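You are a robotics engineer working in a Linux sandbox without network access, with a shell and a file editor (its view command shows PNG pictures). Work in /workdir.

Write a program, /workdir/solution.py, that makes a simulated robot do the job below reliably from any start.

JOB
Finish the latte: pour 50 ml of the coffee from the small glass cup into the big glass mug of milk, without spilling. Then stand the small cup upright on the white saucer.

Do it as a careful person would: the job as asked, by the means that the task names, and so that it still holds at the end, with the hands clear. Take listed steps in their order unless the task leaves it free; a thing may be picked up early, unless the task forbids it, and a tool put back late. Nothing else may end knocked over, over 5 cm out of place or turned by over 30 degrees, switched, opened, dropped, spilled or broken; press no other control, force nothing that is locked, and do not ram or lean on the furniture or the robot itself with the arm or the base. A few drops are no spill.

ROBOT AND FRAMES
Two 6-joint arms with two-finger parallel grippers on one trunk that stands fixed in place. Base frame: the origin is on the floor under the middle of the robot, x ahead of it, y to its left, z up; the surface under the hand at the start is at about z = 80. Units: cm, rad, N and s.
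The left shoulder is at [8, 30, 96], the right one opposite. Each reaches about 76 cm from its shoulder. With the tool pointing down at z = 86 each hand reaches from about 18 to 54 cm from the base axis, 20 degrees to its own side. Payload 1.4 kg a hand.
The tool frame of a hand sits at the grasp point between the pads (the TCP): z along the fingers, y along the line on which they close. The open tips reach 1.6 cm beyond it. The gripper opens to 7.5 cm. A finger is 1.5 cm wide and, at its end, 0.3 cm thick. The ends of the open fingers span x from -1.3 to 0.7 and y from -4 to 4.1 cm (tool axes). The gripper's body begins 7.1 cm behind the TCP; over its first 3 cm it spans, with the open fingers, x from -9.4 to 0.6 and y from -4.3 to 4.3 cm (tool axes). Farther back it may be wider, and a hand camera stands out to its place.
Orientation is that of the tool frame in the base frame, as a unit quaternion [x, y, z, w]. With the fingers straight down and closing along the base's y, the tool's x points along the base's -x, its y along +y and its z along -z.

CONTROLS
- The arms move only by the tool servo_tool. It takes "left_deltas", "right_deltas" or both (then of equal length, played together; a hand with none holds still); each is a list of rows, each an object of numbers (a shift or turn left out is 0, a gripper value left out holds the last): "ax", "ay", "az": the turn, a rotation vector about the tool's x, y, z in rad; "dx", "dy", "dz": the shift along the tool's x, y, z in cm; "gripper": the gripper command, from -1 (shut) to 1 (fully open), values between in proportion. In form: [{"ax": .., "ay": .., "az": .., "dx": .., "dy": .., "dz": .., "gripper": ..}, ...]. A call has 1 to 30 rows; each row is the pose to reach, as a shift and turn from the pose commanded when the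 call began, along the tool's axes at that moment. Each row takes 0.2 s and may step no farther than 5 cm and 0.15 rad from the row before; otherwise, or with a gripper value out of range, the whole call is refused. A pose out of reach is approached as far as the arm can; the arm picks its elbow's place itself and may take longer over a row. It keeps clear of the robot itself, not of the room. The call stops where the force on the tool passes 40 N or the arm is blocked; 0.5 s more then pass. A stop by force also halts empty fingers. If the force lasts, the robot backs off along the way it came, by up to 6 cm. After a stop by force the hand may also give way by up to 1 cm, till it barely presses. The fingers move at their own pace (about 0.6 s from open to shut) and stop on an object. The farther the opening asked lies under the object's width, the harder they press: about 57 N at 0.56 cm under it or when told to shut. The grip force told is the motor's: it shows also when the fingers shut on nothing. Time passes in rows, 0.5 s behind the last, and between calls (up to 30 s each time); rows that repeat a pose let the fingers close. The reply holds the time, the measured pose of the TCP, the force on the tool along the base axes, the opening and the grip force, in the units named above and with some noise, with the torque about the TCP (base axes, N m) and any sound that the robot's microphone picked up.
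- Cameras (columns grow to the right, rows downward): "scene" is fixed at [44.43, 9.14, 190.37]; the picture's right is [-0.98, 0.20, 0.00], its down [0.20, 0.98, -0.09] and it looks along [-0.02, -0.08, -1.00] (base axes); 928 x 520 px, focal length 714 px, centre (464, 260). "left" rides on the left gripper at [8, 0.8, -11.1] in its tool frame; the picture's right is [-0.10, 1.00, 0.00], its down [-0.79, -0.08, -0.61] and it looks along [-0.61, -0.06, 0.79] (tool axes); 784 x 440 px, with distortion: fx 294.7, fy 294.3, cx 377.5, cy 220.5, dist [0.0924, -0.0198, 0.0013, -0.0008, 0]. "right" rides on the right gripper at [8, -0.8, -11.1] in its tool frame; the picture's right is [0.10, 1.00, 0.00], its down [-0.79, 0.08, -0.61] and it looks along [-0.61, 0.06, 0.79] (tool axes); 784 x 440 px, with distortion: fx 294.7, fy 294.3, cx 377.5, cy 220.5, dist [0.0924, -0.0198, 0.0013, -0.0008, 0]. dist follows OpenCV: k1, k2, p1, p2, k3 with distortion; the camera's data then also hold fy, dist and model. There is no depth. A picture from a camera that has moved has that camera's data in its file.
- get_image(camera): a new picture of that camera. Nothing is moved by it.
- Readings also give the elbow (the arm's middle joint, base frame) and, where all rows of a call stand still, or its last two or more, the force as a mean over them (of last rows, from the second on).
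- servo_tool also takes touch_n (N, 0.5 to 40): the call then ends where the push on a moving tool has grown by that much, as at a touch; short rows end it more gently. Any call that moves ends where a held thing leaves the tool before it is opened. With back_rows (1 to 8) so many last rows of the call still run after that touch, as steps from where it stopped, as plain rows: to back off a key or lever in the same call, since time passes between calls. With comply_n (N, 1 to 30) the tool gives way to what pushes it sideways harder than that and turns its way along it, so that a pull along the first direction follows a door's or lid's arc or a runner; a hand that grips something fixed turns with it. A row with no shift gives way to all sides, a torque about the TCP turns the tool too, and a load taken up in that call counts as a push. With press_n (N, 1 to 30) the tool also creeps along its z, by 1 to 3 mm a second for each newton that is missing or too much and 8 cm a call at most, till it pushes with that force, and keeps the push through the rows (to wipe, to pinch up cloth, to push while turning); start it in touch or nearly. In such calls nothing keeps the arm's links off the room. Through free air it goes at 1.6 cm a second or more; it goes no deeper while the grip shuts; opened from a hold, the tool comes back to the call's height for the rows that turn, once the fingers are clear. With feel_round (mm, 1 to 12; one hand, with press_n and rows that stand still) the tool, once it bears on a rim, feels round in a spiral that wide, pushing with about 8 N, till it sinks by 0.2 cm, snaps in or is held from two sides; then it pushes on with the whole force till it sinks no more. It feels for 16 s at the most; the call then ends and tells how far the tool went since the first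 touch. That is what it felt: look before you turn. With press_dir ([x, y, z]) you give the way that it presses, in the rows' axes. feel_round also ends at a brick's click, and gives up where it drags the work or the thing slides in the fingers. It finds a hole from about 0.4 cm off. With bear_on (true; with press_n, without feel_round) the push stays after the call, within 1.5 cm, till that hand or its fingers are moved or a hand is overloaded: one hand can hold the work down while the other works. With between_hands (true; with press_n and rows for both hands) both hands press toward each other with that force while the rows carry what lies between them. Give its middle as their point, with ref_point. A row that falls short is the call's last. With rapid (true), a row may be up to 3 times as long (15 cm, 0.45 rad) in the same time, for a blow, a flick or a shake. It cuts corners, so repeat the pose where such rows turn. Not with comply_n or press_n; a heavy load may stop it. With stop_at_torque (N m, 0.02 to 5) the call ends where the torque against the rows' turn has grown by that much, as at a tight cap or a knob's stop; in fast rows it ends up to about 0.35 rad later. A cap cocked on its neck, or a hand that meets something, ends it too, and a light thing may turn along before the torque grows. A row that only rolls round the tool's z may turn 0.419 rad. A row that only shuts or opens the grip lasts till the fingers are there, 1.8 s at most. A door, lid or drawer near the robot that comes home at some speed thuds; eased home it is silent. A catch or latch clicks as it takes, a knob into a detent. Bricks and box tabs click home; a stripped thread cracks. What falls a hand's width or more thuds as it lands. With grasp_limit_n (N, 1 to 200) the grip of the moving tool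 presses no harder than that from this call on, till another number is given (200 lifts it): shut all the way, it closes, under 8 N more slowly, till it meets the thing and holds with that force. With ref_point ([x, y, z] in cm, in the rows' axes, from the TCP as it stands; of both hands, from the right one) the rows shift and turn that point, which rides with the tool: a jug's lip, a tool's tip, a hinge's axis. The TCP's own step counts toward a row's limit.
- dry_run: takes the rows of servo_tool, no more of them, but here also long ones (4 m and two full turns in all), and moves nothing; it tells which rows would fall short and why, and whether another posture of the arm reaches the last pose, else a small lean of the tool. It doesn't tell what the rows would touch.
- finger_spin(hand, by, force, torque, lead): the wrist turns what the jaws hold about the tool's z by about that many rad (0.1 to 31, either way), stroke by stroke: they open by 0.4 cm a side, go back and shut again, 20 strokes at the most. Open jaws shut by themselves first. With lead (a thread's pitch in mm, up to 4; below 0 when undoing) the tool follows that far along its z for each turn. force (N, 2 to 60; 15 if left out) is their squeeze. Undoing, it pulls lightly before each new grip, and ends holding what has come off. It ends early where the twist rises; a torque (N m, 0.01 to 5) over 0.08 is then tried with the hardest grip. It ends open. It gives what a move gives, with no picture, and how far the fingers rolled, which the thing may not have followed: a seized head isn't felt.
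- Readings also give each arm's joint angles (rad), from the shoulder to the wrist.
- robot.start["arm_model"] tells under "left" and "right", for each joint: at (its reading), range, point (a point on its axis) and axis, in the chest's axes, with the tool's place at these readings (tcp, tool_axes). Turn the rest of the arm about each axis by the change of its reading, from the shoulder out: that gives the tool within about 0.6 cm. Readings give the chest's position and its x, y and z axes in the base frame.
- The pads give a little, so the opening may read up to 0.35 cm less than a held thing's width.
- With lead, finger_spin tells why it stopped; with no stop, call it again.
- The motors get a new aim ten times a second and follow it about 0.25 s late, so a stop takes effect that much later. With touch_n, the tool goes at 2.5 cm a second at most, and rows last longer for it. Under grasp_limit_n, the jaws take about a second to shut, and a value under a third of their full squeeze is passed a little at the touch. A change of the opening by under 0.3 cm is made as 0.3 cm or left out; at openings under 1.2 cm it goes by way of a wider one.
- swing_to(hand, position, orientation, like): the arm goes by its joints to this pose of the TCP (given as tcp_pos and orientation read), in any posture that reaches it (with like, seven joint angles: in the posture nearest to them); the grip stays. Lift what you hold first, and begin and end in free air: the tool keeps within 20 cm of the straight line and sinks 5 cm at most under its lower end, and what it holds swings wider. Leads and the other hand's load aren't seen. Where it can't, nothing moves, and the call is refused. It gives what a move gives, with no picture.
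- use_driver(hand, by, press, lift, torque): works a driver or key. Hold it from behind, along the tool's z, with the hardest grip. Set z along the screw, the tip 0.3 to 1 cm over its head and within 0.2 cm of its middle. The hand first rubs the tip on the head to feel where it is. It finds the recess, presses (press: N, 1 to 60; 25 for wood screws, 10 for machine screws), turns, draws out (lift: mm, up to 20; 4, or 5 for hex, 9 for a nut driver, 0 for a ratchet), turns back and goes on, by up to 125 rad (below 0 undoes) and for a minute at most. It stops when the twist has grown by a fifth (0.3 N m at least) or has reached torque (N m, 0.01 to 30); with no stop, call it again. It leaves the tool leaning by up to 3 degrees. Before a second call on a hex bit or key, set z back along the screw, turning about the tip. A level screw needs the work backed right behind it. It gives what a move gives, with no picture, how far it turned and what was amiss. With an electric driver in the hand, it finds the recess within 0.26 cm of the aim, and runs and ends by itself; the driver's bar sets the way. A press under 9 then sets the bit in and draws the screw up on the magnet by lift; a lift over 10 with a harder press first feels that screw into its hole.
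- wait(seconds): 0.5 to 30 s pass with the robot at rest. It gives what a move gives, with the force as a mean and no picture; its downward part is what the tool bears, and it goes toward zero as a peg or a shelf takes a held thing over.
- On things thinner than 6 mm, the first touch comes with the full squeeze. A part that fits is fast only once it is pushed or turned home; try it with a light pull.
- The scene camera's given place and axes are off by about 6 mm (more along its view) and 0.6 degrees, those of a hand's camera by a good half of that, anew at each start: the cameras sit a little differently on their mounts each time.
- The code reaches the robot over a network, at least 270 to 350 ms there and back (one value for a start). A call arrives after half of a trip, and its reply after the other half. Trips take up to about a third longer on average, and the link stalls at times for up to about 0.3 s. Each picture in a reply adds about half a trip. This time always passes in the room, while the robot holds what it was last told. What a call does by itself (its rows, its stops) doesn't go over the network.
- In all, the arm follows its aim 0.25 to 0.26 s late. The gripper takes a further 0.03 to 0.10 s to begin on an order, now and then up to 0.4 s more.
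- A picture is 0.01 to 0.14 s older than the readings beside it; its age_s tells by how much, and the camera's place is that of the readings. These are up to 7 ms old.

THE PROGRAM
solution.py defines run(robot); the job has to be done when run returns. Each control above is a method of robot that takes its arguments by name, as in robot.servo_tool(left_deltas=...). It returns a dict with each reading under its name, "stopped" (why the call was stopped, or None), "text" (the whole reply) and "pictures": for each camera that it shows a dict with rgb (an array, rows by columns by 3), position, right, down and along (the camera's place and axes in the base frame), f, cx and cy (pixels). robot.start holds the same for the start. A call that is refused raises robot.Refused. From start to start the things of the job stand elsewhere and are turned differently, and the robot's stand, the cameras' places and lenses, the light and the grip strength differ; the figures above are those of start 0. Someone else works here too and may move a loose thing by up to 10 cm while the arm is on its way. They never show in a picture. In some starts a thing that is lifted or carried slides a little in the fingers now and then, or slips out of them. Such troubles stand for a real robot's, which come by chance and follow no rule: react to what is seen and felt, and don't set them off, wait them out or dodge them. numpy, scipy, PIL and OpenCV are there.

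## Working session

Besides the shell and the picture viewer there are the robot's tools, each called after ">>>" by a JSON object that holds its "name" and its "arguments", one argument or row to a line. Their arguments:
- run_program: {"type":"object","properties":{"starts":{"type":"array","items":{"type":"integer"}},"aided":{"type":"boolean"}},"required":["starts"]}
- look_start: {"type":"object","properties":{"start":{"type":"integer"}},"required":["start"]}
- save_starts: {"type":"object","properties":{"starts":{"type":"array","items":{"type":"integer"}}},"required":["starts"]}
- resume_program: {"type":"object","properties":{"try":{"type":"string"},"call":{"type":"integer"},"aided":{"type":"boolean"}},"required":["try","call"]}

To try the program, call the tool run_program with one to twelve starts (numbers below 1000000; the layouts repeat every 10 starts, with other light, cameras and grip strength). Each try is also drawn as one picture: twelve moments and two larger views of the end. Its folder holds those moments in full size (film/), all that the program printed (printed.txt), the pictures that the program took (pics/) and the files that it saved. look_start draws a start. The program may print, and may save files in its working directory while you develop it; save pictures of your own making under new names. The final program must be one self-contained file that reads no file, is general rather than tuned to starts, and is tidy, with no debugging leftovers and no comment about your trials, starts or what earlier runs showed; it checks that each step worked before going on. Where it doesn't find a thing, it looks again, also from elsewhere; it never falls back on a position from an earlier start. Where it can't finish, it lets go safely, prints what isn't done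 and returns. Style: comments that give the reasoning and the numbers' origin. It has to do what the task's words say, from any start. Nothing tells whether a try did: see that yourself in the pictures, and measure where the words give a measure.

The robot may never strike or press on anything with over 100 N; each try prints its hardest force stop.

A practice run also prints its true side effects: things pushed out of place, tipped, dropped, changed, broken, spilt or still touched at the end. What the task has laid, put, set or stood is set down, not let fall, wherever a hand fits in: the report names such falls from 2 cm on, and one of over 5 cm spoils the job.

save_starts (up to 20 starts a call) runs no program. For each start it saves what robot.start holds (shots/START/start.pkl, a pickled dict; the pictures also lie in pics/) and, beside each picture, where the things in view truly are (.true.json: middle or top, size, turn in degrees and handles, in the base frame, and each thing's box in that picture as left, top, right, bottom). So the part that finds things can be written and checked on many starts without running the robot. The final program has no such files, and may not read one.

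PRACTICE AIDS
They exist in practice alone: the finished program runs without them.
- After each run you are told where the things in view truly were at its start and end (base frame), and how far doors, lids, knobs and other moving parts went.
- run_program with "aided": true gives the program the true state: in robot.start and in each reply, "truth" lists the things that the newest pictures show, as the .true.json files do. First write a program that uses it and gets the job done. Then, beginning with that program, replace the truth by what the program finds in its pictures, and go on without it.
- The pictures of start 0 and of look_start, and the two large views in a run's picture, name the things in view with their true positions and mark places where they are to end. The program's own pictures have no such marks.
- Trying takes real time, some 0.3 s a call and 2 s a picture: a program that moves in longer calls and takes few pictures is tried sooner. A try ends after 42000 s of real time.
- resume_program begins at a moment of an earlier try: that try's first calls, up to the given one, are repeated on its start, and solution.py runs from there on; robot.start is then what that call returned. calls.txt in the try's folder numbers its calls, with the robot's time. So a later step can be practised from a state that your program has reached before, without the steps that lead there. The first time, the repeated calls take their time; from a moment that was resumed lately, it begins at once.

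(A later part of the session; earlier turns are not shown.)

```bash
cd /workdir; ls; cat build.sh; wc -l core.py dev/*.py
```

```text
build.sh
core.py
dev
pics
runs
shots
solution.py
start0
#!/bin/sh
cd /workdir; if [ "$1" = dbg ]; then cat core.py dev/tail.py > solution.py; else cp core.py solution.py; fi; python3 -c "import ast;ast.parse(open('/workdir/solution.py').read())"
  939 core.py
   56 dev/base.py
   14 dev/crops.py
   31 dev/kin.py
   11 dev/mont.py
   14 dev/prof.py
   14 dev/reach.py
   24 dev/reach2.py
   24 dev/reach3.py
  160 dev/see.py
   21 dev/t1.py
   24 dev/t2.py
   14 dev/t3.py
   15 dev/t4.py
   11 dev/t5.py
   48 dev/tail.py
 1420 total
```

```bash
cd /workdir; sed -n 1,480p core.py
```

```text
"""Pour 50 ml of coffee from the small glass cup into the mug of milk, then stand the cup on the saucer.

The overhead camera finds the three things to about a centimetre. The joints are soft and the
readings are off by some degrees, so each fine move is then aimed by the hand's own camera, which
sees hand and thing in one frame. The fingers take the cup from the side and from above, at a
slant that lets this camera look level through the glass: that makes the cup its own measuring
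glass. The coffee goes in by stages, and what is left is read after each.

Lengths are in cm, volumes in ml and angles in rad.
"""
from dataclasses import dataclass

import cv2
import numpy as np
from scipy.spatial.transform import Rotation

WANTED = 50.0
UP = np.array([0.0, 0.0, 1.0])
COUNTER = 80.0

# The things, as (radius, height over their foot), traced from level pictures of them.
GLASS = np.array([(1.9, 0.1), (2.28, 0.27), (2.39, 0.7), (2.55, 2.3), (2.73, 4.9), (2.8, 7.3)])
BOWL = np.array([(1.7, 1.02), (1.93, 1.17), (2.06, 1.5), (2.2, 2.3), (2.39, 4.0), (2.45, 5.4), (2.52, 7.6)])
HANDLE = np.array([(3.7, 6.0), (4.2, 5.9), (4.7, 5.5), (5.05, 4.9), (5.1, 4.2), (4.6, 2.6), (3.4, 1.6)])
CUP_RIM = (2.56, 7.5)
LIP = (2.75, 7.6)
MUG_RIM = (4.3, 10.3)
MUG_RADIUS, MUG_HANDLE_REACH = 4.55, 8.2
SAUCER_RIM = (7.45, 2.0)
SAUCER_WELL = 0.9

# The camera sits 8 cm beside and 11.1 cm behind the grasp point, so with the fingers
# atan(8 / 11.1) = 36 degrees below level it is as high as that point and looks level.
PITCH = np.radians(36)
# Low on the cup: it can slide 4 cm before the rim leaves the pads; the camera clears the counter by 2 cm.
GRIP_HEIGHT = 3.6
# The cup's axis lies a little beyond the grasp point, which keeps the fingers' edges back from the lip.
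GRIP_DEPTH = 0.15
GRIP_FORCE = 60
HELD_WIDTH = (5.0, 5.8)
# The height of the grasp point at which the held cup passes 3 cm over the mug.
TRAVEL_HEIGHT = COUNTER + MUG_RIM[1] + GRIP_HEIGHT + 3.0


class Trouble(Exception):
    """A step did not work."""


class CupLost(Trouble):
    """The cup has left the fingers."""


# ---------------------------------------------------------------- geometry

def turn(vector):
    return Rotation.from_rotvec(vector).as_matrix()


def turn_between(first, second):
    return Rotation.from_matrix(second @ first.T).as_rotvec()


def level_way(heading):
    return np.array([np.cos(heading), np.sin(heading), 0.0])


def heading_of(vector):
    return np.arctan2(vector[1], vector[0])


def wrap(angle):
    return (angle + np.pi) % (2 * np.pi) - np.pi


def apart(first, second):
    return np.linalg.norm((first - second)[..., :2], axis=-1)


def circle(radius, z, count):
    angles = np.arange(count) * 2 * np.pi / count
    return np.column_stack([radius * np.cos(angles), radius * np.sin(angles), np.full(count, z)])


def counter_grid(x_range, y_range, pitch):
    xy = np.mgrid[x_range[0]:x_range[1]:pitch, y_range[0]:y_range[1]:pitch].reshape(2, -1).T
    return np.column_stack([xy, np.full(len(xy), COUNTER)])


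@dataclass
class Pose:
    """A place and three axes (as columns). A thing's pose has its foot as place and its z upward."""
    place: np.ndarray
    axes: np.ndarray

    def __matmul__(self, other):
        return Pose(self.at(other.place), self.axes @ other.axes)

    def at(self, points):
        return self.place + points @ self.axes.T

    def inverse(self):
        return Pose(-self.axes.T @ self.place, self.axes.T)

    def shifted(self, shift):
        return Pose(self.place + shift, self.axes)

    def toward(self, other, share):
        return Pose(self.place + share * (other.place - self.place),
                    turn(share * turn_between(self.axes, other.axes)) @ self.axes)


def upright(place, heading=0.0):
    return Pose(np.array(place, float), turn(heading * UP))


def slanted(pitch):
    """Tool axes with the fingers ahead along x, pitched down, and closing along y."""
    return turn([0.0, pitch + np.pi / 2, 0.0])


# The tool as seen from the cup, whose x is taken along the hand's approach.
GRASP = Pose(np.array([-GRIP_DEPTH, 0.0, GRIP_HEIGHT]), slanted(PITCH))


# ---------------------------------------------------------------- the cup as a measuring glass

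def bowl_radius(z):
    return np.interp(z, BOWL[:, 1], BOWL[:, 0])


def volume_under(level, slope=0.0):
    """What the cup holds under a plane that meets its axis at level and rises by slope."""
    z = np.linspace(BOWL[0, 1], BOWL[-1, 1], 661)
    radius = bowl_radius(z)
    chord = np.clip((z - level) / (max(slope, 1e-6) * radius), -1.0, 1.0)
    return np.trapezoid(radius ** 2 * (np.arccos(chord) - chord * np.sqrt(1 - chord ** 2)), z)


def tilt_that_keeps(volume):
    """The tilt at which the surface of that much coffee reaches the lip."""
    tilts = np.radians(np.arange(89.0, 0.0, -1.0))
    kept = [volume_under(BOWL[-1, 1] - BOWL[-1, 0] * np.tan(t), np.tan(t)) for t in tilts]
    return np.interp(volume, kept, tilts)


# ---------------------------------------------------------------- pictures

class View:
    """One picture with its camera, and the edges in it."""

    def __init__(self, picture):
        self.eye = np.array(picture["position"], float)
        self.axes = np.array([picture["right"], picture["down"], picture["along"]], float)
        self.focal = np.array([picture["f"], picture.get("fy", picture["f"])])
        self.centre = np.array([picture["cx"], picture["cy"]])
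        # The lenses' tangential terms move a point by a fraction of a pixel and are left out.
        self.bulge = picture.get("dist", (0.0, 0.0))[:2]
        self.rgb = np.array(picture["rgb"], np.float32)
        grey = self.rgb.mean(axis=2)
        # A logarithm makes contrasts independent of the exposure; the floor keeps dark grain small.
        self.shade = np.log(grey + 0.25 * np.percentile(grey, 90))
        self._edges = {}

    def project(self, points):
        local = (points - self.eye) @ self.axes.T
        flat = local[..., :2] / np.maximum(local[..., 2:], 1.0)
        r2 = np.minimum(flat[..., :1] ** 2 + flat[..., 1:] ** 2, 3.0)
        return self.centre + self.focal * flat * (1 + self.bulge[0] * r2 + self.bulge[1] * r2 ** 2)

    @staticmethod
    def sample(image, pixels):
        rows = pixels.reshape(-1, pixels.shape[-2], 2).astype(np.float32)
        # OpenCV maps at most 32767 rows at a time.
        parts = [cv2.remap(image, rows[k:k + 30000], None, cv2.INTER_LINEAR) for k in range(0, len(rows), 30000)]
        return np.concatenate(parts).reshape(pixels.shape[:-1] + image.shape[2:])

    def shade_at(self, points):
        return self.sample(self.shade, self.project(points))

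    def slopes(self, blur):
        smooth = cv2.GaussianBlur(self.shade, (0, 0), blur)
        return cv2.Sobel(smooth, -1, 1, 0) / 8, cv2.Sobel(smooth, -1, 0, 1) / 8

    def edges(self, blur):
        """Per pixel the slope of the shade, and the direction of lines as a doubled angle."""
        if blur not in self._edges:
            fx, fy = self.slopes(0.9)
            size = np.hypot(fx, fy) + 1e-6
            # Saturated, so that the faint lines of glass count as much as the clutter behind it.
            weight = np.tanh(size / 0.04) / size ** 2
            lines = [cv2.GaussianBlur(m * weight, (0, 0), blur + 0.3) for m in (fx * fx - fy * fy, 2 * fx * fy)]
            self._edges[blur] = np.dstack([g * blur / 0.08 for g in self.slopes(blur)] + lines)
        return self._edges[blur]

    def match(self, points, tangents, blur):
        """How well a curve's points lie on a step from dark to bright, and on any line (-1 to 1).

        A step counts as positive where the picture is darker to the right of the curve's direction.
        """
        pixels = self.project(points)
        way = self.project(points + 0.05 * tangents) - pixels
        way /= np.linalg.norm(way, axis=-1, keepdims=True) + 1e-9
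        nx, ny = way[..., 1], -way[..., 0]
        gx, gy, cos2, sin2 = np.moveaxis(self.sample(self.edges(blur), pixels), -1, 0)
        step = (gx * nx + gy * ny) / np.sqrt(1 + gx ** 2 + gy ** 2)
        return step, cos2 * (nx * nx - ny * ny) + sin2 * 2 * nx * ny


class Overhead(View):
    """The scene camera's picture. It has no depth, but each rim's height and radius are known."""

    # The part of the counter that the hands reach, in steps of about two pixels.
    PLACES = counter_grid((22, 78), (-48, 48), 0.3)

    def __init__(self, picture):
        super().__init__(picture)
        middle = counter_grid((32, 65), (-25, 25), 1.0)[:, None]
        self.counter_shade = np.median(self.shade_at(middle))
        self.counter_tint = np.median(self.tint_at(middle))

    def tint_at(self, points):
        colour = self.sample(self.rgb, self.project(points)) + 5.0
        return np.log(colour.max(axis=-1) / colour.min(axis=-1))

    def clutter(self, points):
        """The share of these points that is not bare counter: darker than its shadows, or more coloured."""
        dark = self.shade_at(points) < self.counter_shade - 0.3
        return np.mean(dark | (self.tint_at(points) > self.counter_tint + 0.2), axis=-1)

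    def ring(self, places, radius, z, blur=0.8):
        ring = circle(radius, z, 36)
        return [m.mean(axis=1) for m in self.match(places[:, None] + ring, np.cross(UP, ring), blur)]

    def brightness(self, places, radius, z):
        return self.shade_at(places[:, None] + circle(radius, z, 16)) - self.counter_shade

    def cup_score(self, places):
        # The rim is a dark ring with bright counter around it, unlike the round parts of machines.
        around = np.percentile(self.brightness(places, 4.2, 5.0), 30, axis=1)
        return self.ring(places, *CUP_RIM)[1] + np.clip(around + 0.2, -0.5, 0.0)

    def mug_score(self, places):
        # A ring around foam that is nowhere darker than the counter.
        foam = self.brightness(places, 2.3, 8.5).min(axis=1)
        return self.ring(places, *MUG_RIM)[1] + np.clip(foam + 0.1, -0.5, 0.0)

    def saucer_score(self, places):
        # A disc that is brighter than its shadow and than the counter.
        white = np.median(self.brightness(places, 5.5, 1.5), axis=1)
        return self.ring(places, *SAUCER_RIM, blur=1.0)[0] + np.clip(white, -0.5, 0.0)

    def find(self, thing, foot=COUNTER, clear_of=None):
        """The foot of the cup, mug or saucer, or None. Whole rims score 0.7 to 0.9, clutter under 0.55."""
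        places = self.PLACES + (foot - COUNTER) * UP
        if clear_of is not None:
            places = places[apart(places, clear_of) > SAUCER_RIM[0]]
        scores = {"cup": self.cup_score, "mug": self.mug_score, "saucer": self.saucer_score}[thing](places)
        return places[scores.argmax()] if scores.max() > 0.55 else None

    def handle_heading(self, cup):
        """Clear glass shows only as a narrow rough streak on the smooth counter."""
        rough = np.abs(cv2.Laplacian(cv2.GaussianBlur(self.shade, (0, 0), 0.6), -1))
        rough = cv2.GaussianBlur(rough, (0, 0), 1.0) + 1e-3
        outward = circle(1.0, 0.0, 120)[:, None]
        arc = cup + outward * HANDLE[:5, :1] + UP * HANDLE[:5, 1:]
        on, left, right = (self.sample(rough, self.project(arc + side * np.cross(UP, outward)))
                           for side in (0.0, 1.1, -1.1))
        return heading_of(outward[np.log(on / np.maximum(left, right)).mean(axis=1).argmax(), 0])


@dataclass
class Outline:
    """Points of a thing's outline in its own frame, and their weights as steps and as lines."""
    points: np.ndarray
    tangents: np.ndarray
    steps: np.ndarray
    lines: np.ndarray

    @classmethod
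    def of(cls, points, tangents, step=0.0, line=0.0):
        share = np.full(len(points), 1.0 / max(len(points), 1))
        return cls(points, tangents, step * share, line * share)

    def __add__(self, other):
        return Outline(*(np.concatenate(pair) for pair in zip(vars(self).values(), vars(other).values())))


def silhouette(view, pose, profile, count):
    """Points and tangents along the sides and the foot of a round convex body, clockwise in the picture."""
    cloud = np.vstack([circle(radius, z, 72) for radius, z in profile])
    pixels = view.project(pose.at(cloud)).astype(np.float32)
    order = cv2.convexHull(pixels, returnPoints=False)[:, 0]
    order = np.append(order, order[0])
    run = np.append(0, np.cumsum(np.linalg.norm(np.diff(pixels[order], axis=0), axis=1)))
    at = np.arange(count) * run[-1] / count
    before, points, after = (np.column_stack([np.interp((at + step) % run[-1], run, c) for c in cloud[order].T])
                             for step in (-2.0, 0.0, 2.0))
    keep = points[:, 2] < profile[-1, 1] - 0.05
    return points[keep], (after - before)[keep]


def cup_outline(view, pose):
    # Only the foot of the coffee is used, since that is the same at any level.
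    rim = circle(*CUP_RIM, 40)
    return (Outline.of(*silhouette(view, pose, BOWL[:4], 56), step=0.36)
            + Outline.of(*silhouette(view, pose, GLASS, 72), line=0.36)
            + Outline.of(rim, np.cross(UP, rim), line=0.28))


def rim_outline(size, held_cup):
    """The outline of a rim, without the part that the held cup hides."""
    def outline(view, pose):
        rim = circle(*size, 72)
        cup = view.project(held_cup.at(np.vstack([circle(r + 0.2, z, 24) for r, z in GLASS])))
        cover = cv2.convexHull(cup.astype(np.float32))
        rim = rim[[cv2.pointPolygonTest(cover, tuple(p), False) < 0 for p in view.project(pose.at(rim))]]
        return Outline.of(rim, np.cross(UP, rim), line=1.0)
    return outline


def fit_pose(view, outline_of, guess, spread, lean):
    """The pose near guess (within about spread and lean) whose outline lies best on the picture's edges.

    Each round draws poses around the best ones of the last, on ever sharper edges. Returns pose and score.
    """
    random = np.random.default_rng(0)
    scale = np.array([spread] * 3 + [lean] * 2)
    mean, cover = np.zeros(5), np.eye(5)

    def moved(change):
        return guess.place + change[..., :3], turn(change[..., 3:] @ guess.axes[:, :2].T) @ guess.axes

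    for number, blur in enumerate([4.0] * 3 + [2.5] * 3 + [1.5] * 3 + [1.0] * 5):
        outline = outline_of(view, Pose(*moved(mean * scale)))
        tries = random.multivariate_normal(mean, cover, 3000 if number < 2 else 500)
        places, axes = moved(tries * scale)
        axes = axes.transpose(0, 2, 1)
        step, line = view.match(places[:, None] + outline.points @ axes, outline.tangents @ axes, blur)
        scores = step @ outline.steps + line @ outline.lines
        # A slight pull toward the guess settles what the picture leaves open.
        best = np.argsort(0.003 * (tries ** 2).sum(axis=1) - scores)[:40]
        mean, cover = tries[best[:15]].mean(axis=0), 1.5 * np.cov(tries[best].T) + 0.075 * cover
    return Pose(*moved(mean * scale)), scores[best[0]]


def read_coffee(view, cup, up):
    """The ml in the cup, from the near edge of the coffee's surface, or None. up is roughly the true vertical."""
    levels = np.arange(1.2, 7.0, 0.02)
    angles = heading_of(cup.inverse().at(view.eye)) + np.radians(np.linspace(-55, 55, 41))
    around = np.column_stack([np.cos(angles), np.sin(angles)])
    downhill = (cup.axes.T @ up)[:2]
    rise = view.project(cup.at(np.array([[0.0, 0.0, 3.0], [0.0, 0.0, 4.0]])))
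    rise = (rise[1] - rise[0]) / np.linalg.norm(rise[1] - rise[0])
    gx, gy = view.slopes(1.0)
    brighter_above = np.tanh((gx * rise[0] + gy * rise[1]) / 0.04).astype(np.float32)
    scores = np.zeros_like(levels)
    for change in np.mgrid[-0.09:0.091:0.015, -0.09:0.091:0.015].reshape(2, -1).T:
        z = levels[:, None] - bowl_radius(levels)[:, None] * (around @ (downhill + change))
        edge = np.dstack([bowl_radius(z)[..., None] * around, z])
        found = view.sample(brighter_above, view.project(cup.at(edge))).mean(axis=1)
        scores = np.maximum(scores, found - 6.0 * change @ change)
    # Coffee is opaque, so other edges can only show above it: the lowest clear one is the surface.
    clear = np.flatnonzero(scores > max(0.25, 0.6 * scores.max()))
    if not len(clear):
        return None
    return volume_under(levels[clear[0] + scores[clear[0]:clear[0] + 10].argmax()])


# ---------------------------------------------------------------- the arms

class Arm:
    """One arm: its kinematics for planning, and its moves."""

    JOINTS = [0, 1, 3, 4, 5, 6]     # the model's third joint is fixed

    def __init__(self, robot, name):
        self.robot, self.name = robot, name
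        self.side = 1.0 if name == "left" else -1.0
        self.reading = robot.start
        self.holding = False
        model = robot.start["arm_model"][name]
        chest = Pose(np.array(robot.start["chest position"]), np.array(robot.start["chest axes"]).T)
        self.rest, self.limits, points, axes = (np.array(model[key], float)[self.JOINTS]
                                                for key in ("at", "range", "point", "axis"))
        self.points = chest.at(points)
        self.joint_axes = axes @ chest.axes.T / np.linalg.norm(axes, axis=1, keepdims=True)
        self.tool = chest @ Pose(np.array(model["tcp"]), Rotation.from_matrix(np.array(model["tool_axes"]).T).as_matrix())
        self.span = np.linalg.norm(np.diff(self.points[1:4], axis=0), axis=1).sum()
        self.base = self.points[0]

    def forward(self, angles):
        link, points, axes = upright([0, 0, 0]), [], []
        for point, axis, spin in zip(self.points, self.joint_axes, turn(self.joint_axes * (angles - self.rest)[:, None])):
            points.append(link.at(point))
            axes.append(link.axes @ axis)
            link = link @ Pose(point - spin @ point, spin)
        return link @ self.tool, np.array(points), np.array(axes)

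    def slack(self, poses):
        """The least room that the joints have along these poses, in rad; below 0 where one is out of reach."""
        angles, least = self.rest, np.inf
        for goal in poses:
            for _ in range(30):
                tool, points, axes = self.forward(angles)
                # A turn is weighed with the 20 cm from the wrist to the fingertips.
                miss = np.append(goal.place - tool.place, 20 * turn_between(tool.axes, goal.axes))
                if np.linalg.norm(miss) < 0.1:
                    break
                slopes = np.vstack([np.cross(axes, tool.place - points).T, 20 * axes.T])
                step = np.linalg.solve(slopes.T @ slopes + np.eye(6), slopes.T @ miss)
                angles = np.clip(angles + step / max(1.0, np.abs(step).max() / 0.5), *self.limits.T)
            else:
                return -np.linalg.norm(miss) / 20
            # Reach to spare counts at 10 cm for a rad.
            spare = (self.span - np.linalg.norm(points[3] - points[1])) / 10
            least = min(least, spare, (angles - self.limits[:, 0]).min(), (self.limits[:, 1] - angles).min())
        return least

    def radial(self, place):
        """The heading from the arm's base to a place: the approach that needs no bend of the wrist."""
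        return heading_of(place - self.base)

    @property
    def pose(self):
        return Pose(np.array(self.reading[self.name + "_tcp_pos"]),
                    Rotation.from_quat(self.reading[self.name + "_orientation"]).as_matrix())

    @property
    def width(self):
        return self.reading[self.name + "_width"]

    def look(self):
        return View(self.robot.get_image(camera=self.name)["pictures"][self.name])

    def send(self, rows, **options):
        self.reading = self.robot.servo_tool(**{self.name + "_deltas": rows}, **options)
        if self.holding and self.width < HELD_WIDTH[0] - 0.5:
            self.holding = False
            raise CupLost("the cup has slipped out of the fingers")
        return self.reading["stopped"]

    def follow(self, poses, **options):
        """Go through the poses, one a row. Rows count from the measured pose, so the arm's sag drops out."""
        back = self.pose.inverse()
        steps = [back @ pose for pose in poses]
        rows = [dict(zip(("dx", "dy", "dz", "ax", "ay", "az"),
                         np.append(step.place, Rotation.from_matrix(step.axes).as_rotvec()).tolist())) for step in steps]
        stopped = self.send(rows, **options)
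        if stopped and "touch_n" not in options:
            raise Trouble(f"the {self.name} arm was stopped: {stopped}")
        return stopped

    def move(self, goal, speed=12.0, within=None):
        """Go straight, easing in and out so that the coffee stays calm; then trim the miss down to within."""
        for _ in range(4):
            start = self.pose
            # 25 cm of way take as long as a rad of turn; a row lasts 0.2 s, and the easing peaks at 1.5 times the mean.
            way = max(np.linalg.norm(goal.place - start.place), 25 * np.linalg.norm(turn_between(start.axes, goal.axes)))
            count = int(np.clip(np.ceil(1.5 * way / (0.2 * speed)), 2, 30))
            shares = np.arange(1, count + 1) / count
            self.follow([start.toward(goal, s * s * (3 - 2 * s)) for s in shares])
            if within is None or np.linalg.norm(goal.place - self.pose.place) < within:
                break

    def rise(self, height=TRAVEL_HEIGHT, speed=12.0):
        if self.pose.place[2] < height - 1.0:
            self.move(self.pose.shifted((height - self.pose.place[2]) * UP), speed, within=1.0)

    def park(self, outward=0.0):
        """Beside the shoulder, where the arm hides nothing from the overhead camera."""
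        self.rise()
        goal = Pose(np.array([32.0 - outward, self.side * (39.0 + outward), TRAVEL_HEIGHT + 1.0]),
                    turn(self.side * 0.2 * UP) @ slanted(np.radians(70)))
        if apart(goal.place, self.pose.place) > 2.0:
            self.move(goal, speed=16.0)

    def grip(self):
        # Gently first, so that a cup that stands off centre is eased over and not struck.
        self.send([{"gripper": -1.0}], grasp_limit_n=12)
        self.send([{"gripper": -1.0}] * 2, grasp_limit_n=GRIP_FORCE)
```

```bash
cd /workdir; sed -n 480,940p core.py
```

```text
        self.send([{"gripper": -1.0}] * 2, grasp_limit_n=GRIP_FORCE)
        self.holding = HELD_WIDTH[0] < self.width < HELD_WIDTH[1]
        return self.holding

    def release(self):
        self.holding = False
        self.send([{"gripper": 1.0}])


# ---------------------------------------------------------------- plans

class Pour:
    """A way to tilt the held cup over the mug.

    The fingers are triangular plates that cover the cup's sides up past its rim, so a sideways
    stream would hit one, and tilting straight ahead takes the wrist out of reach. The cup is
    therefore tilted diagonally, by skew from the approach, which passes in front of the plate.
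    """

    # The corners of the lower parts of the shut hand, in tool axes: fingertips, body and camera.
    HAND = np.array([(x, side * y, z) for side in (1, -1) for x, y, z in (
        (-1.3, 3.1, 1.6), (0.7, 3.1, 1.6), (-3.5, 3.4, -0.8), (-6.0, 3.8, -3.5), (0.7, 4.0, -3.0),
        (-9.4, 4.5, -7.1), (0.6, 5.5, -7.1), (-4.5, 5.5, -7.1), (-9.4, 5.5, -10.0), (9.3, 2.0, -11.1))])
    # Over the mug's rim: the soft joints lag by up to 1 cm.
    CLEARANCE = 1.2

    def __init__(self, mug, heading, skew, handle, in_hand):
        self.mug, self.heading, self.skew, self.in_hand = mug, heading, skew, in_hand
        self.lip = LIP[0] * level_way(skew) + LIP[1] * UP
        wall = [circle(np.interp(z, GLASS[:, 1], GLASS[:, 0]), z, 24) for z in np.arange(0.1, 7.7, 0.5)]
        bow = (HANDLE[:, :1] + 0.35) * level_way(handle) + HANDLE[:, 1:] * UP
        self.body = np.vstack(wall + [bow, in_hand.inverse().at(self.HAND)]) - self.lip

    def tool(self, tilt, first_tilt, extra=0.0):
        """The tool's pose at a tilt: the lip over the mug's middle from first_tilt on, as low as clears the rim.

        A brisk stream flies 2 cm ahead of the lip, and its tail clings to the wall and drips 2 cm behind it.
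        """
        way = level_way(self.heading + self.skew)
        axes = turn(tilt * np.cross(UP, way)) @ turn(self.heading * UP)
        short = 4.0 * max(0.0, 1.0 - tilt / first_tilt) * way
        body = self.body @ axes.T - short
        # Beyond the rim the keep-out falls off at 45 degrees, down to the top of the mug's handle and past it.
        beyond = np.linalg.norm(body[:, :2], axis=1) - MUG_RADIUS - 0.5
        relief = np.clip(beyond, 0.0, 1.0) + np.maximum(beyond - (MUG_HANDLE_REACH - MUG_RADIUS), 0.0)
        height = MUG_RIM[1] + self.CLEARANCE + extra - (body[:, 2] + relief).min()
        return Pose(self.mug - short + height * UP - axes @ self.lip, axes) @ self.in_hand.inverse()


def plan_pour(arm, mug, handle, in_hand):
    """The best Pour and its worth, or None. handle is the heading of the cup's handle from the approach."""
    best = None
    for skew in np.radians([45, -45, 53, -53, 60, -60]):
        # The handle must not hang under the lip, and a smaller skew passes the finger with more room.
        penalty = 0.4 * max(0.0, np.radians(75) - abs(wrap(handle - skew))) + 0.8 * (abs(skew) - np.radians(45))
        if abs(wrap(handle - skew)) < np.radians(40) or (best and best[1] > 0.3 - penalty):
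            continue
        # The arm reaches farthest when the coffee runs across the line from its shoulder.
        for bend in np.sign(skew) * np.radians([30, 15, 45]):
            pour = Pour(mug, arm.radial(mug) + bend, skew, handle, in_hand)
            slack = arm.slack([pour.tool(t, np.radians(40)) for t in np.radians([0, 20, 35, 55, 85])])
            worth = min(slack, 0.3) - penalty
            if slack > 0.03 and (best is None or worth > best[1]):
                best = pour, worth
    return best


def handle_room(handle):
    """By how much the handle, at this heading from the approach, clears the fingers.

    Its bow stands 5.4 cm off the axis: pointing at the hand it has to fit between the shut fingers,
    and pointing away it has to stay beyond their front edges.
    """
    off = abs(wrap(handle))
    return max(np.radians(45) - off, off - np.radians(158))


def stance_worth(arm, scene, place, heading, mug, saucer):
    """How good it is for the hand to be at the cup at this place from this heading; None where it can't."""
    way = level_way(heading)
    # Discs (distance back, radius) that cover fingers, body and camera, on their way in from 7 cm back.
    back, radius = np.array([(-0.5, 4.6), (3.0, 5.5), (7.0, 6.8), (11.0, 6.8), (15.0, 6.5), (21.0, 3.5)]).T
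    discs = place - back[:, None] * way
    from_mug = (apart(discs, mug) - radius).min()
    # Only the camera, 14 to 18 cm back, is low enough to meet the saucer.
    from_saucer = np.inf if saucer is None else apart(place - np.array([[14.0], [18.0]]) * way, saucer).min()
    if from_mug < MUG_RADIUS + 1.5 or from_saucer < SAUCER_RIM[0] + 2.5:
        return None
    grasp = upright(place, heading) @ GRASP
    above = (TRAVEL_HEIGHT - grasp.place[2]) * UP
    slack = arm.slack([grasp.shifted(above - 8 * way), grasp.shifted(-8 * way), grasp, grasp.shifted(above)])
    if slack < 0.12:
        return None
    swept = (discs[2:, None] + circle(1.0, 0.0, 12) * radius[2:, None, None]).reshape(-1, 3)
    swept = swept[swept[:, 0] > 32.0]       # nearer to the robot the counter may have ended
    clutter = scene.clutter(swept[None])[0] if len(swept) else 0.0
    return (min(slack, 0.35) - 0.1 * abs(wrap(heading - arm.radial(place))) - clutter
            - 0.15 * max(0.0, MUG_HANDLE_REACH + 1.0 - from_mug))


def plan_grasps(arm, scene, cup, handle, mug, saucer):
    """(worth, heading) of each approach by which this arm can take the cup, the best first."""
    plans = []
    for heading in arm.radial(cup) + np.radians(np.arange(-80, 81, 5)):
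        room = handle_room(handle - heading)
        worth = stance_worth(arm, scene, cup, heading, mug, saucer) if room > 0 else None
        if worth is not None:
            plans.append((worth + min(room, 0.25), heading))
    return sorted(plans, reverse=True)


# ---------------------------------------------------------------- the job

class Job:
    def __init__(self, robot):
        self.robot = robot
        self.arms = [Arm(robot, "left"), Arm(robot, "right")]
        self.scene = None
        self.cup = self.mug = self.saucer = None    # their feet, as the overhead camera sees them
        self.handle = None          # heading of the standing cup's handle
        self.holder = None          # the arm that has the cup
        self.in_hand = None         # the cup's pose in that arm's tool frame
        self.held_handle = None     # heading of the handle from that arm's approach
        self.full = self.left = None    # ml in the cup at first and now
        self.placed = False

    @property
    def poured(self):
        return 0.0 if self.full is None else self.full - self.left

    # ---- finding

    def overhead(self):
        self.scene = Overhead(self.robot.get_image(camera="scene")["pictures"]["scene"])
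        return self.scene

    def find_cup(self):
        cup = self.scene.find("cup")
        if cup is not None and self.saucer is not None and apart(cup, self.saucer) < SAUCER_RIM[0]:
            cup = self.scene.find("cup", COUNTER + SAUCER_WELL)
        return cup

    def survey(self):
        """Find mug and saucer, and the cup unless it is held; the arms draw farther aside for each new look."""
        for outward in (0.0, 4.0, 8.0):
            for arm in self.arms:
                if not arm.holding:
                    arm.park(outward)
                elif outward:
                    self.carry_aside(outward)
            scene = self.overhead()
            self.saucer = scene.find("saucer")
            self.mug = scene.find("mug", clear_of=self.saucer)
            self.cup = None if self.holder else self.find_cup()
            needed = {"saucer": self.saucer, "mug": self.mug} | ({} if self.holder else {"cup": self.cup})
            missing = [name for name, place in needed.items() if place is None]
            if not missing:
                self.handle = None if self.holder else scene.handle_heading(self.cup)
                return
        raise Trouble("can't see the " + " or the ".join(missing))

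    # ---- holding

    def cup_pose(self):
        return self.holder.pose @ self.in_hand

    def carry(self, cup, speed=8.0, within=None):
        self.holder.move(cup @ self.in_hand.inverse(), speed, within)

    def carry_aside(self, outward):
        arm = self.holder
        arm.rise(speed=8.0)
        place = np.array([38.0 - outward, arm.side * (24.0 + 2 * outward), TRAVEL_HEIGHT - GRIP_HEIGHT])
        self.carry(upright(place, arm.radial(place)))

    def see_held_cup(self):
        """Look how the cup sits in the fingers now, as it may have slid. Returns the view."""
        view, guess = self.holder.look(), self.cup_pose()
        cup, score = fit_pose(view, cup_outline, guess, 0.25, 0.03)
        if score < 0.45:
            wide = fit_pose(view, cup_outline, guess.shifted(-1.5 * UP), 1.2, 0.1)
            cup, score = max((cup, score), wide, key=lambda fit: fit[1])
        if score < 0.3:
            raise Trouble("can't make out the cup in the hand")
        self.in_hand = self.holder.pose.inverse() @ cup
        return view

    def has_slid(self):
        """Whether the grasp point has left its place on the cup by enough to be worth a new grasp."""
        return np.linalg.norm(self.in_hand.inverse().place - GRASP.place) > 1.0

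    # ---- picking up

    def choose_grasp(self, to_pour):
        """Arm and approach. To pour, the arm has to reach the mug too; else one nearer the saucer is better."""
        options = []
        on_saucer = apart(self.cup, self.saucer) < SAUCER_RIM[0]
        for arm in self.arms:
            plans = plan_grasps(arm, self.scene, self.cup, self.handle, self.mug, None if on_saucer else self.saucer)
            if not plans:
                continue
            if not to_pour:
                options.append((plans[0][0] + (10 if self.plan_stance(arm, self.saucer) else 0), arm, plans[0][1]))
                continue
            options.append((plans[0][0], arm, plans[0][1]))
            if plan_pour(arm, self.mug, np.pi, GRASP.inverse()):
                for worth, heading in plans[:8]:
                    pour = plan_pour(arm, self.mug, wrap(self.handle - heading), GRASP.inverse())
                    if pour:
                        options.append((10 + worth + pour[1], arm, heading))
        if not options:
            raise Trouble("no hand can get at the cup")
        return max(options, key=lambda option: option[0])[1:]

    def approach(self, arm, heading):
        """Bring the open fingers around the cup, looking at each stop. Returns False if it isn't where it was."""
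        way = level_way(heading)
        cup = upright(self.cup, heading)
        start = (cup @ GRASP).shifted(-8.0 * way)
        arm.move(start.shifted((TRAVEL_HEIGHT - start.place[2]) * UP))
        seen = self.overhead().find("cup", self.cup[2])
        if seen is not None and apart(seen, self.cup) > 1.5:
            return False
        # The first stop is high enough for any error of the overhead camera; at the second the
        # fingertips are just short of the glass; the last ones trim the grasp.
        spread = 1.3
        for back, up in ((8.0, 2.5), (5.2, 0.3), (0.0, 0.0), (0.0, 0.0), (0.0, 0.0)):
            arm.move((cup @ GRASP).shifted(up * UP - back * way), speed=8.0, within=0.3)
            view = arm.look()
            seen, score = fit_pose(view, cup_outline, cup, spread, 0.05)
            if score < 0.42:
                self.back_off(arm, 8.0 - back)
                return False
            # A standing cup is upright, so its lean is the error of the readings; half is taken over at each look.
            cup, spread = Pose(seen.place, cup.toward(seen, 0.5).axes), 0.6
            miss = np.linalg.norm((cup @ GRASP).place - arm.pose.place)
            if miss < 0.3:
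                break
        self.in_hand = arm.pose.inverse() @ seen
        if miss > 0.6:
            self.back_off(arm)
        return miss <= 0.6

    @staticmethod
    def back_off(arm, distance=8.0):
        """Draw the open fingers level away from the cup, then rise."""
        way = level_way(heading_of(arm.pose.axes[:, 2]))
        arm.move(arm.pose.shifted(0.1 * distance * UP - distance * way), speed=8.0)
        arm.rise()

    def pick_up(self, to_pour):
        for _ in range(5):
            self.survey()
            arm, heading = self.choose_grasp(to_pour)
            if not self.approach(arm, heading):
                continue
            if not arm.grip():
                arm.release()
                self.back_off(arm)
                continue
            self.holder, self.held_handle = arm, wrap(self.handle - heading)
            view = self.see_held_cup()
            if self.full is None:
                # The cup still stands on the counter, so the surface is square to its axis.
                self.full = self.left = self.measure(view, self.cup_pose().axes[:, 2])
            # Friction and the new load eat the first 2 cm of the lift.
            arm.move(arm.pose.shifted(4.0 * UP), speed=5.0)
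            arm.rise(speed=8.0)
            self.see_held_cup()
            return
        raise Trouble("couldn't take hold of the cup")

    # ---- pouring

    def measure(self, view, up):
        """The ml in the held cup; where the picture is unclear, from another one."""
        for _ in range(3):
            volume = read_coffee(view, self.cup_pose(), up)
            if volume is not None:
                return volume
            view = self.see_held_cup()
        raise Trouble("can't read the level of the coffee")

    def tilt(self, pour, start, end, first_tilt, rate, extra=(0.0, 0.0)):
        """Tilt from start to end at rate (rad/s), while the extra height goes from its first value to its second."""
        count = int(np.clip(np.ceil(abs(end - start) / (0.2 * rate)), 3, 30))
        # What the hand is off the path by fades out over the first rows.
        off = self.holder.pose.place - pour.tool(start, first_tilt, extra[0]).place
        poses = []
        for row in range(1, count + 1):
            faded = min(1.0, row / 3)
            pose = pour.tool(start + (end - start) * row / count, first_tilt, extra[0] + (extra[1] - extra[0]) * faded)
            poses.append(pose.shifted((1 - faded) * off))
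        self.holder.follow(poses)

    def aim(self, pour, look_tilt, first_tilt):
        """With the cup tilted short of pouring, find the mug's rim in the hand's picture and line up over it."""
        spread = 1.5
        for _ in range(4):
            view = self.see_held_cup()
            if self.has_slid():
                return False
            mug, score = fit_pose(view, rim_outline(MUG_RIM, self.cup_pose()),
                                  upright(pour.mug + MUG_RIM[1] * UP) @ upright(-MUG_RIM[1] * UP), spread, 0.03)
            if score < 0.4:
                return False
            found = mug.at(MUG_RIM[1] * UP) - MUG_RIM[1] * UP
            pour.mug, spread = found, 0.7
            goal = pour.tool(look_tilt, first_tilt, 1.0)
            if np.linalg.norm(goal.place - self.holder.pose.place) < 1.0:
                return True
            self.holder.move(goal, speed=6.0)
        return False

    def pour_stages(self, pour):
        """Pour until the cup has lost the wanted amount. Returns False if the mug or the grasp has to be seen to first."""
        arm = self.holder
        arm.move(pour.tool(0.0, 1.0, 2.0), speed=8.0, within=1.0)
        # How much more tilt the readings show than the coffee feels; unknown until a stage has been measured.
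        offset = None
        for _ in range(6):
            missing = WANTED - self.poured
            if missing < 2.5 or self.left < 1.5:
                return True
            # The readings may be off by 6 degrees, about 10 ml, and what is poured can't be taken back.
            keep = self.left - missing + (min(11.0, missing) if offset is None else 0.7)
            first_tilt = tilt_that_keeps(self.left) - 0.1
            look_tilt = min(np.radians(30), first_tilt - 0.12)
            last_tilt = tilt_that_keeps(max(keep, 0.0)) + (offset or 0.0)
            self.tilt(pour, 0.0, look_tilt, first_tilt, 0.25, (2.0, 2.0))
            aimed = self.aim(pour, look_tilt, first_tilt)
            if aimed:
                # Briskly, since a trickle runs down the outer wall.
                self.tilt(pour, look_tilt, last_tilt, first_tilt, 0.3, (1.0, 0.0))
            reached = np.arccos((arm.pose @ pour.in_hand).axes[2, 2])
            # On the way back the hand lags below its path, so that runs higher.
            self.tilt(pour, reached, 0.0, first_tilt, 0.3, (0.0 if aimed else 2.0, 2.0))
            if not aimed:
                return False
            arm.move(pour.tool(0.0, 1.0, 2.0), speed=6.0)
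            before, self.left = self.left, self.measure(self.see_held_cup(), UP)
            # If nothing ran, the offset is at least this and a little more.
            offset = reached - tilt_that_keeps(self.left) + (0.04 if before - self.left < 1.5 else 0.0)
            print(f"poured {self.poured:.1f} of {WANTED:.0f} ml; {self.left:.1f} ml left in the cup")
        raise Trouble("the coffee doesn't run as it should")

    def pour(self):
        for _ in range(6):
            if self.holder is None:
                self.pick_up(to_pour=True)
            self.survey()
            plan = None if self.has_slid() else plan_pour(self.holder, self.mug, self.held_handle, self.in_hand)
            if plan is None:
                self.put_aside(to_pour=True)
            elif self.pour_stages(plan[0]):
                return
        raise Trouble("couldn't line the cup up over the mug")

    # ---- setting down

    def plan_stance(self, arm, place):
        """The best heading for this arm to stand the cup on the saucer at place, as (worth, heading), or None."""
        plans = []
        for heading in arm.radial(place) + np.radians(np.arange(-45, 46, 15)):
            worth = stance_worth(arm, self.scene, place + SAUCER_WELL * UP, heading, self.mug, None)
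            if worth is not None:
                plans.append((worth, heading))
        return max(plans, default=None)

    def set_down(self, goal):
        """Lower the cup from just over goal until it stands, let go and draw back."""
        arm = self.holder
        for _ in range(4):
            start = arm.pose
            touched = arm.follow([start.shifted(-0.3 * k * UP) for k in range(1, 11)], touch_n=5)
            # The joints' friction can pass for a touch, so the height has to fit as well.
            sunk = start.place[2] - arm.pose.place[2]
            if self.cup_pose().place[2] < goal[2] + 0.8 and (touched or sunk < 1.8) or sunk < 0.2:
                break
        else:
            raise Trouble("found nothing to stand the cup on")
        self.holder = None
        arm.release()
        self.back_off(arm)

    def lower_over(self, place, heading, height):
        self.carry(upright(place + height * UP, heading), within=0.4)
        self.see_held_cup()

    def put_aside(self, to_pour):
        """Stand the cup on a free spot that both arms reach, turned so that the next grasp has room."""
        arm = self.holder
        spots = counter_grid((36, 52), (-16, 17), 2.0)
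        # Room for the cup's handle (5.4 cm) and for the errors; the best spot is the middle of both arms' reach.
        spots = spots[(apart(spots, self.mug) > MUG_HANDLE_REACH + 8.0) & (apart(spots, self.saucer) > SAUCER_RIM[0] + 7.0)]
        crowded = self.scene.clutter(spots[:, None] + np.vstack([circle(r, 0.0, 12) for r in (2.0, 5.0)]))
        taker = min(self.arms, key=lambda a: apart(a.base, self.mug if to_pour else self.saucer))
        for spot in spots[np.argsort(apart(spots, np.array([41.0, 0.0, 0.0])) + 30 * crowded)][:12]:
            plans = []
            for heading in arm.radial(spot) + np.radians(np.arange(-60, 61, 15)):
                worth = stance_worth(arm, self.scene, spot, heading, self.mug, self.saucer)
                after = [] if worth is None else plan_grasps(taker, self.scene, spot, heading + self.held_handle,
                                                             self.mug, self.saucer)
                if after:
                    plans.append((worth + after[0][0], heading))
            if plans:
                break
        else:
            raise Trouble("no free spot on the counter for the cup")
        heading = max(plans)[1]
        self.lower_over(spot, heading, TRAVEL_HEIGHT - GRIP_HEIGHT - COUNTER)
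        self.lower_over(spot, heading, 4.0)
        self.lower_over(spot, heading, 1.5)
        self.set_down(spot)

    def put_on_saucer(self, heading):
        """Returns False if the saucer isn't where it was."""
        way = level_way(heading)
        well = self.saucer + SAUCER_WELL * UP
        self.lower_over(well - 7.0 * way, heading, TRAVEL_HEIGHT - GRIP_HEIGHT - well[2])
        # From behind and above, the held cup hides little of the saucer's rim.
        for back, height, spread in ((7.0, 6.0, 1.3), (3.0, 4.0, 0.5)):
            self.carry(upright(well - back * way + height * UP, heading), within=0.5)
            view = self.see_held_cup()
            saucer, score = fit_pose(view, rim_outline(SAUCER_RIM, self.cup_pose()),
                                     upright(well - SAUCER_WELL * UP), spread, 0.04)
            if score < 0.4:
                self.holder.rise(speed=8.0)
                return False
            well = saucer.at(SAUCER_WELL * UP)
        self.carry(upright(well + 1.5 * UP, heading), speed=6.0, within=0.25)
        self.set_down(well)
        return True

    def serve(self):
        for _ in range(7):
            if self.holder is None:
                self.survey()
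                # The saucer's flat well is 3 cm in radius and the cup's foot 2 cm.
                if apart(self.cup, self.saucer) < 1.5:
                    self.placed = True
                    return
                self.pick_up(to_pour=False)
            self.survey()
            plan = self.plan_stance(self.holder, self.saucer)
            if plan is None:
                self.put_aside(to_pour=False)
            else:
                self.put_on_saucer(plan[1])
        raise Trouble("couldn't stand the cup in the middle of the saucer")


def run(robot):
    job = Job(robot)
    try:
        job.pour()
        job.serve()
    except Trouble as trouble:
        print("trouble:", trouble)
    print(f"poured {job.poured:.1f} ml; placed {job.placed}")
```

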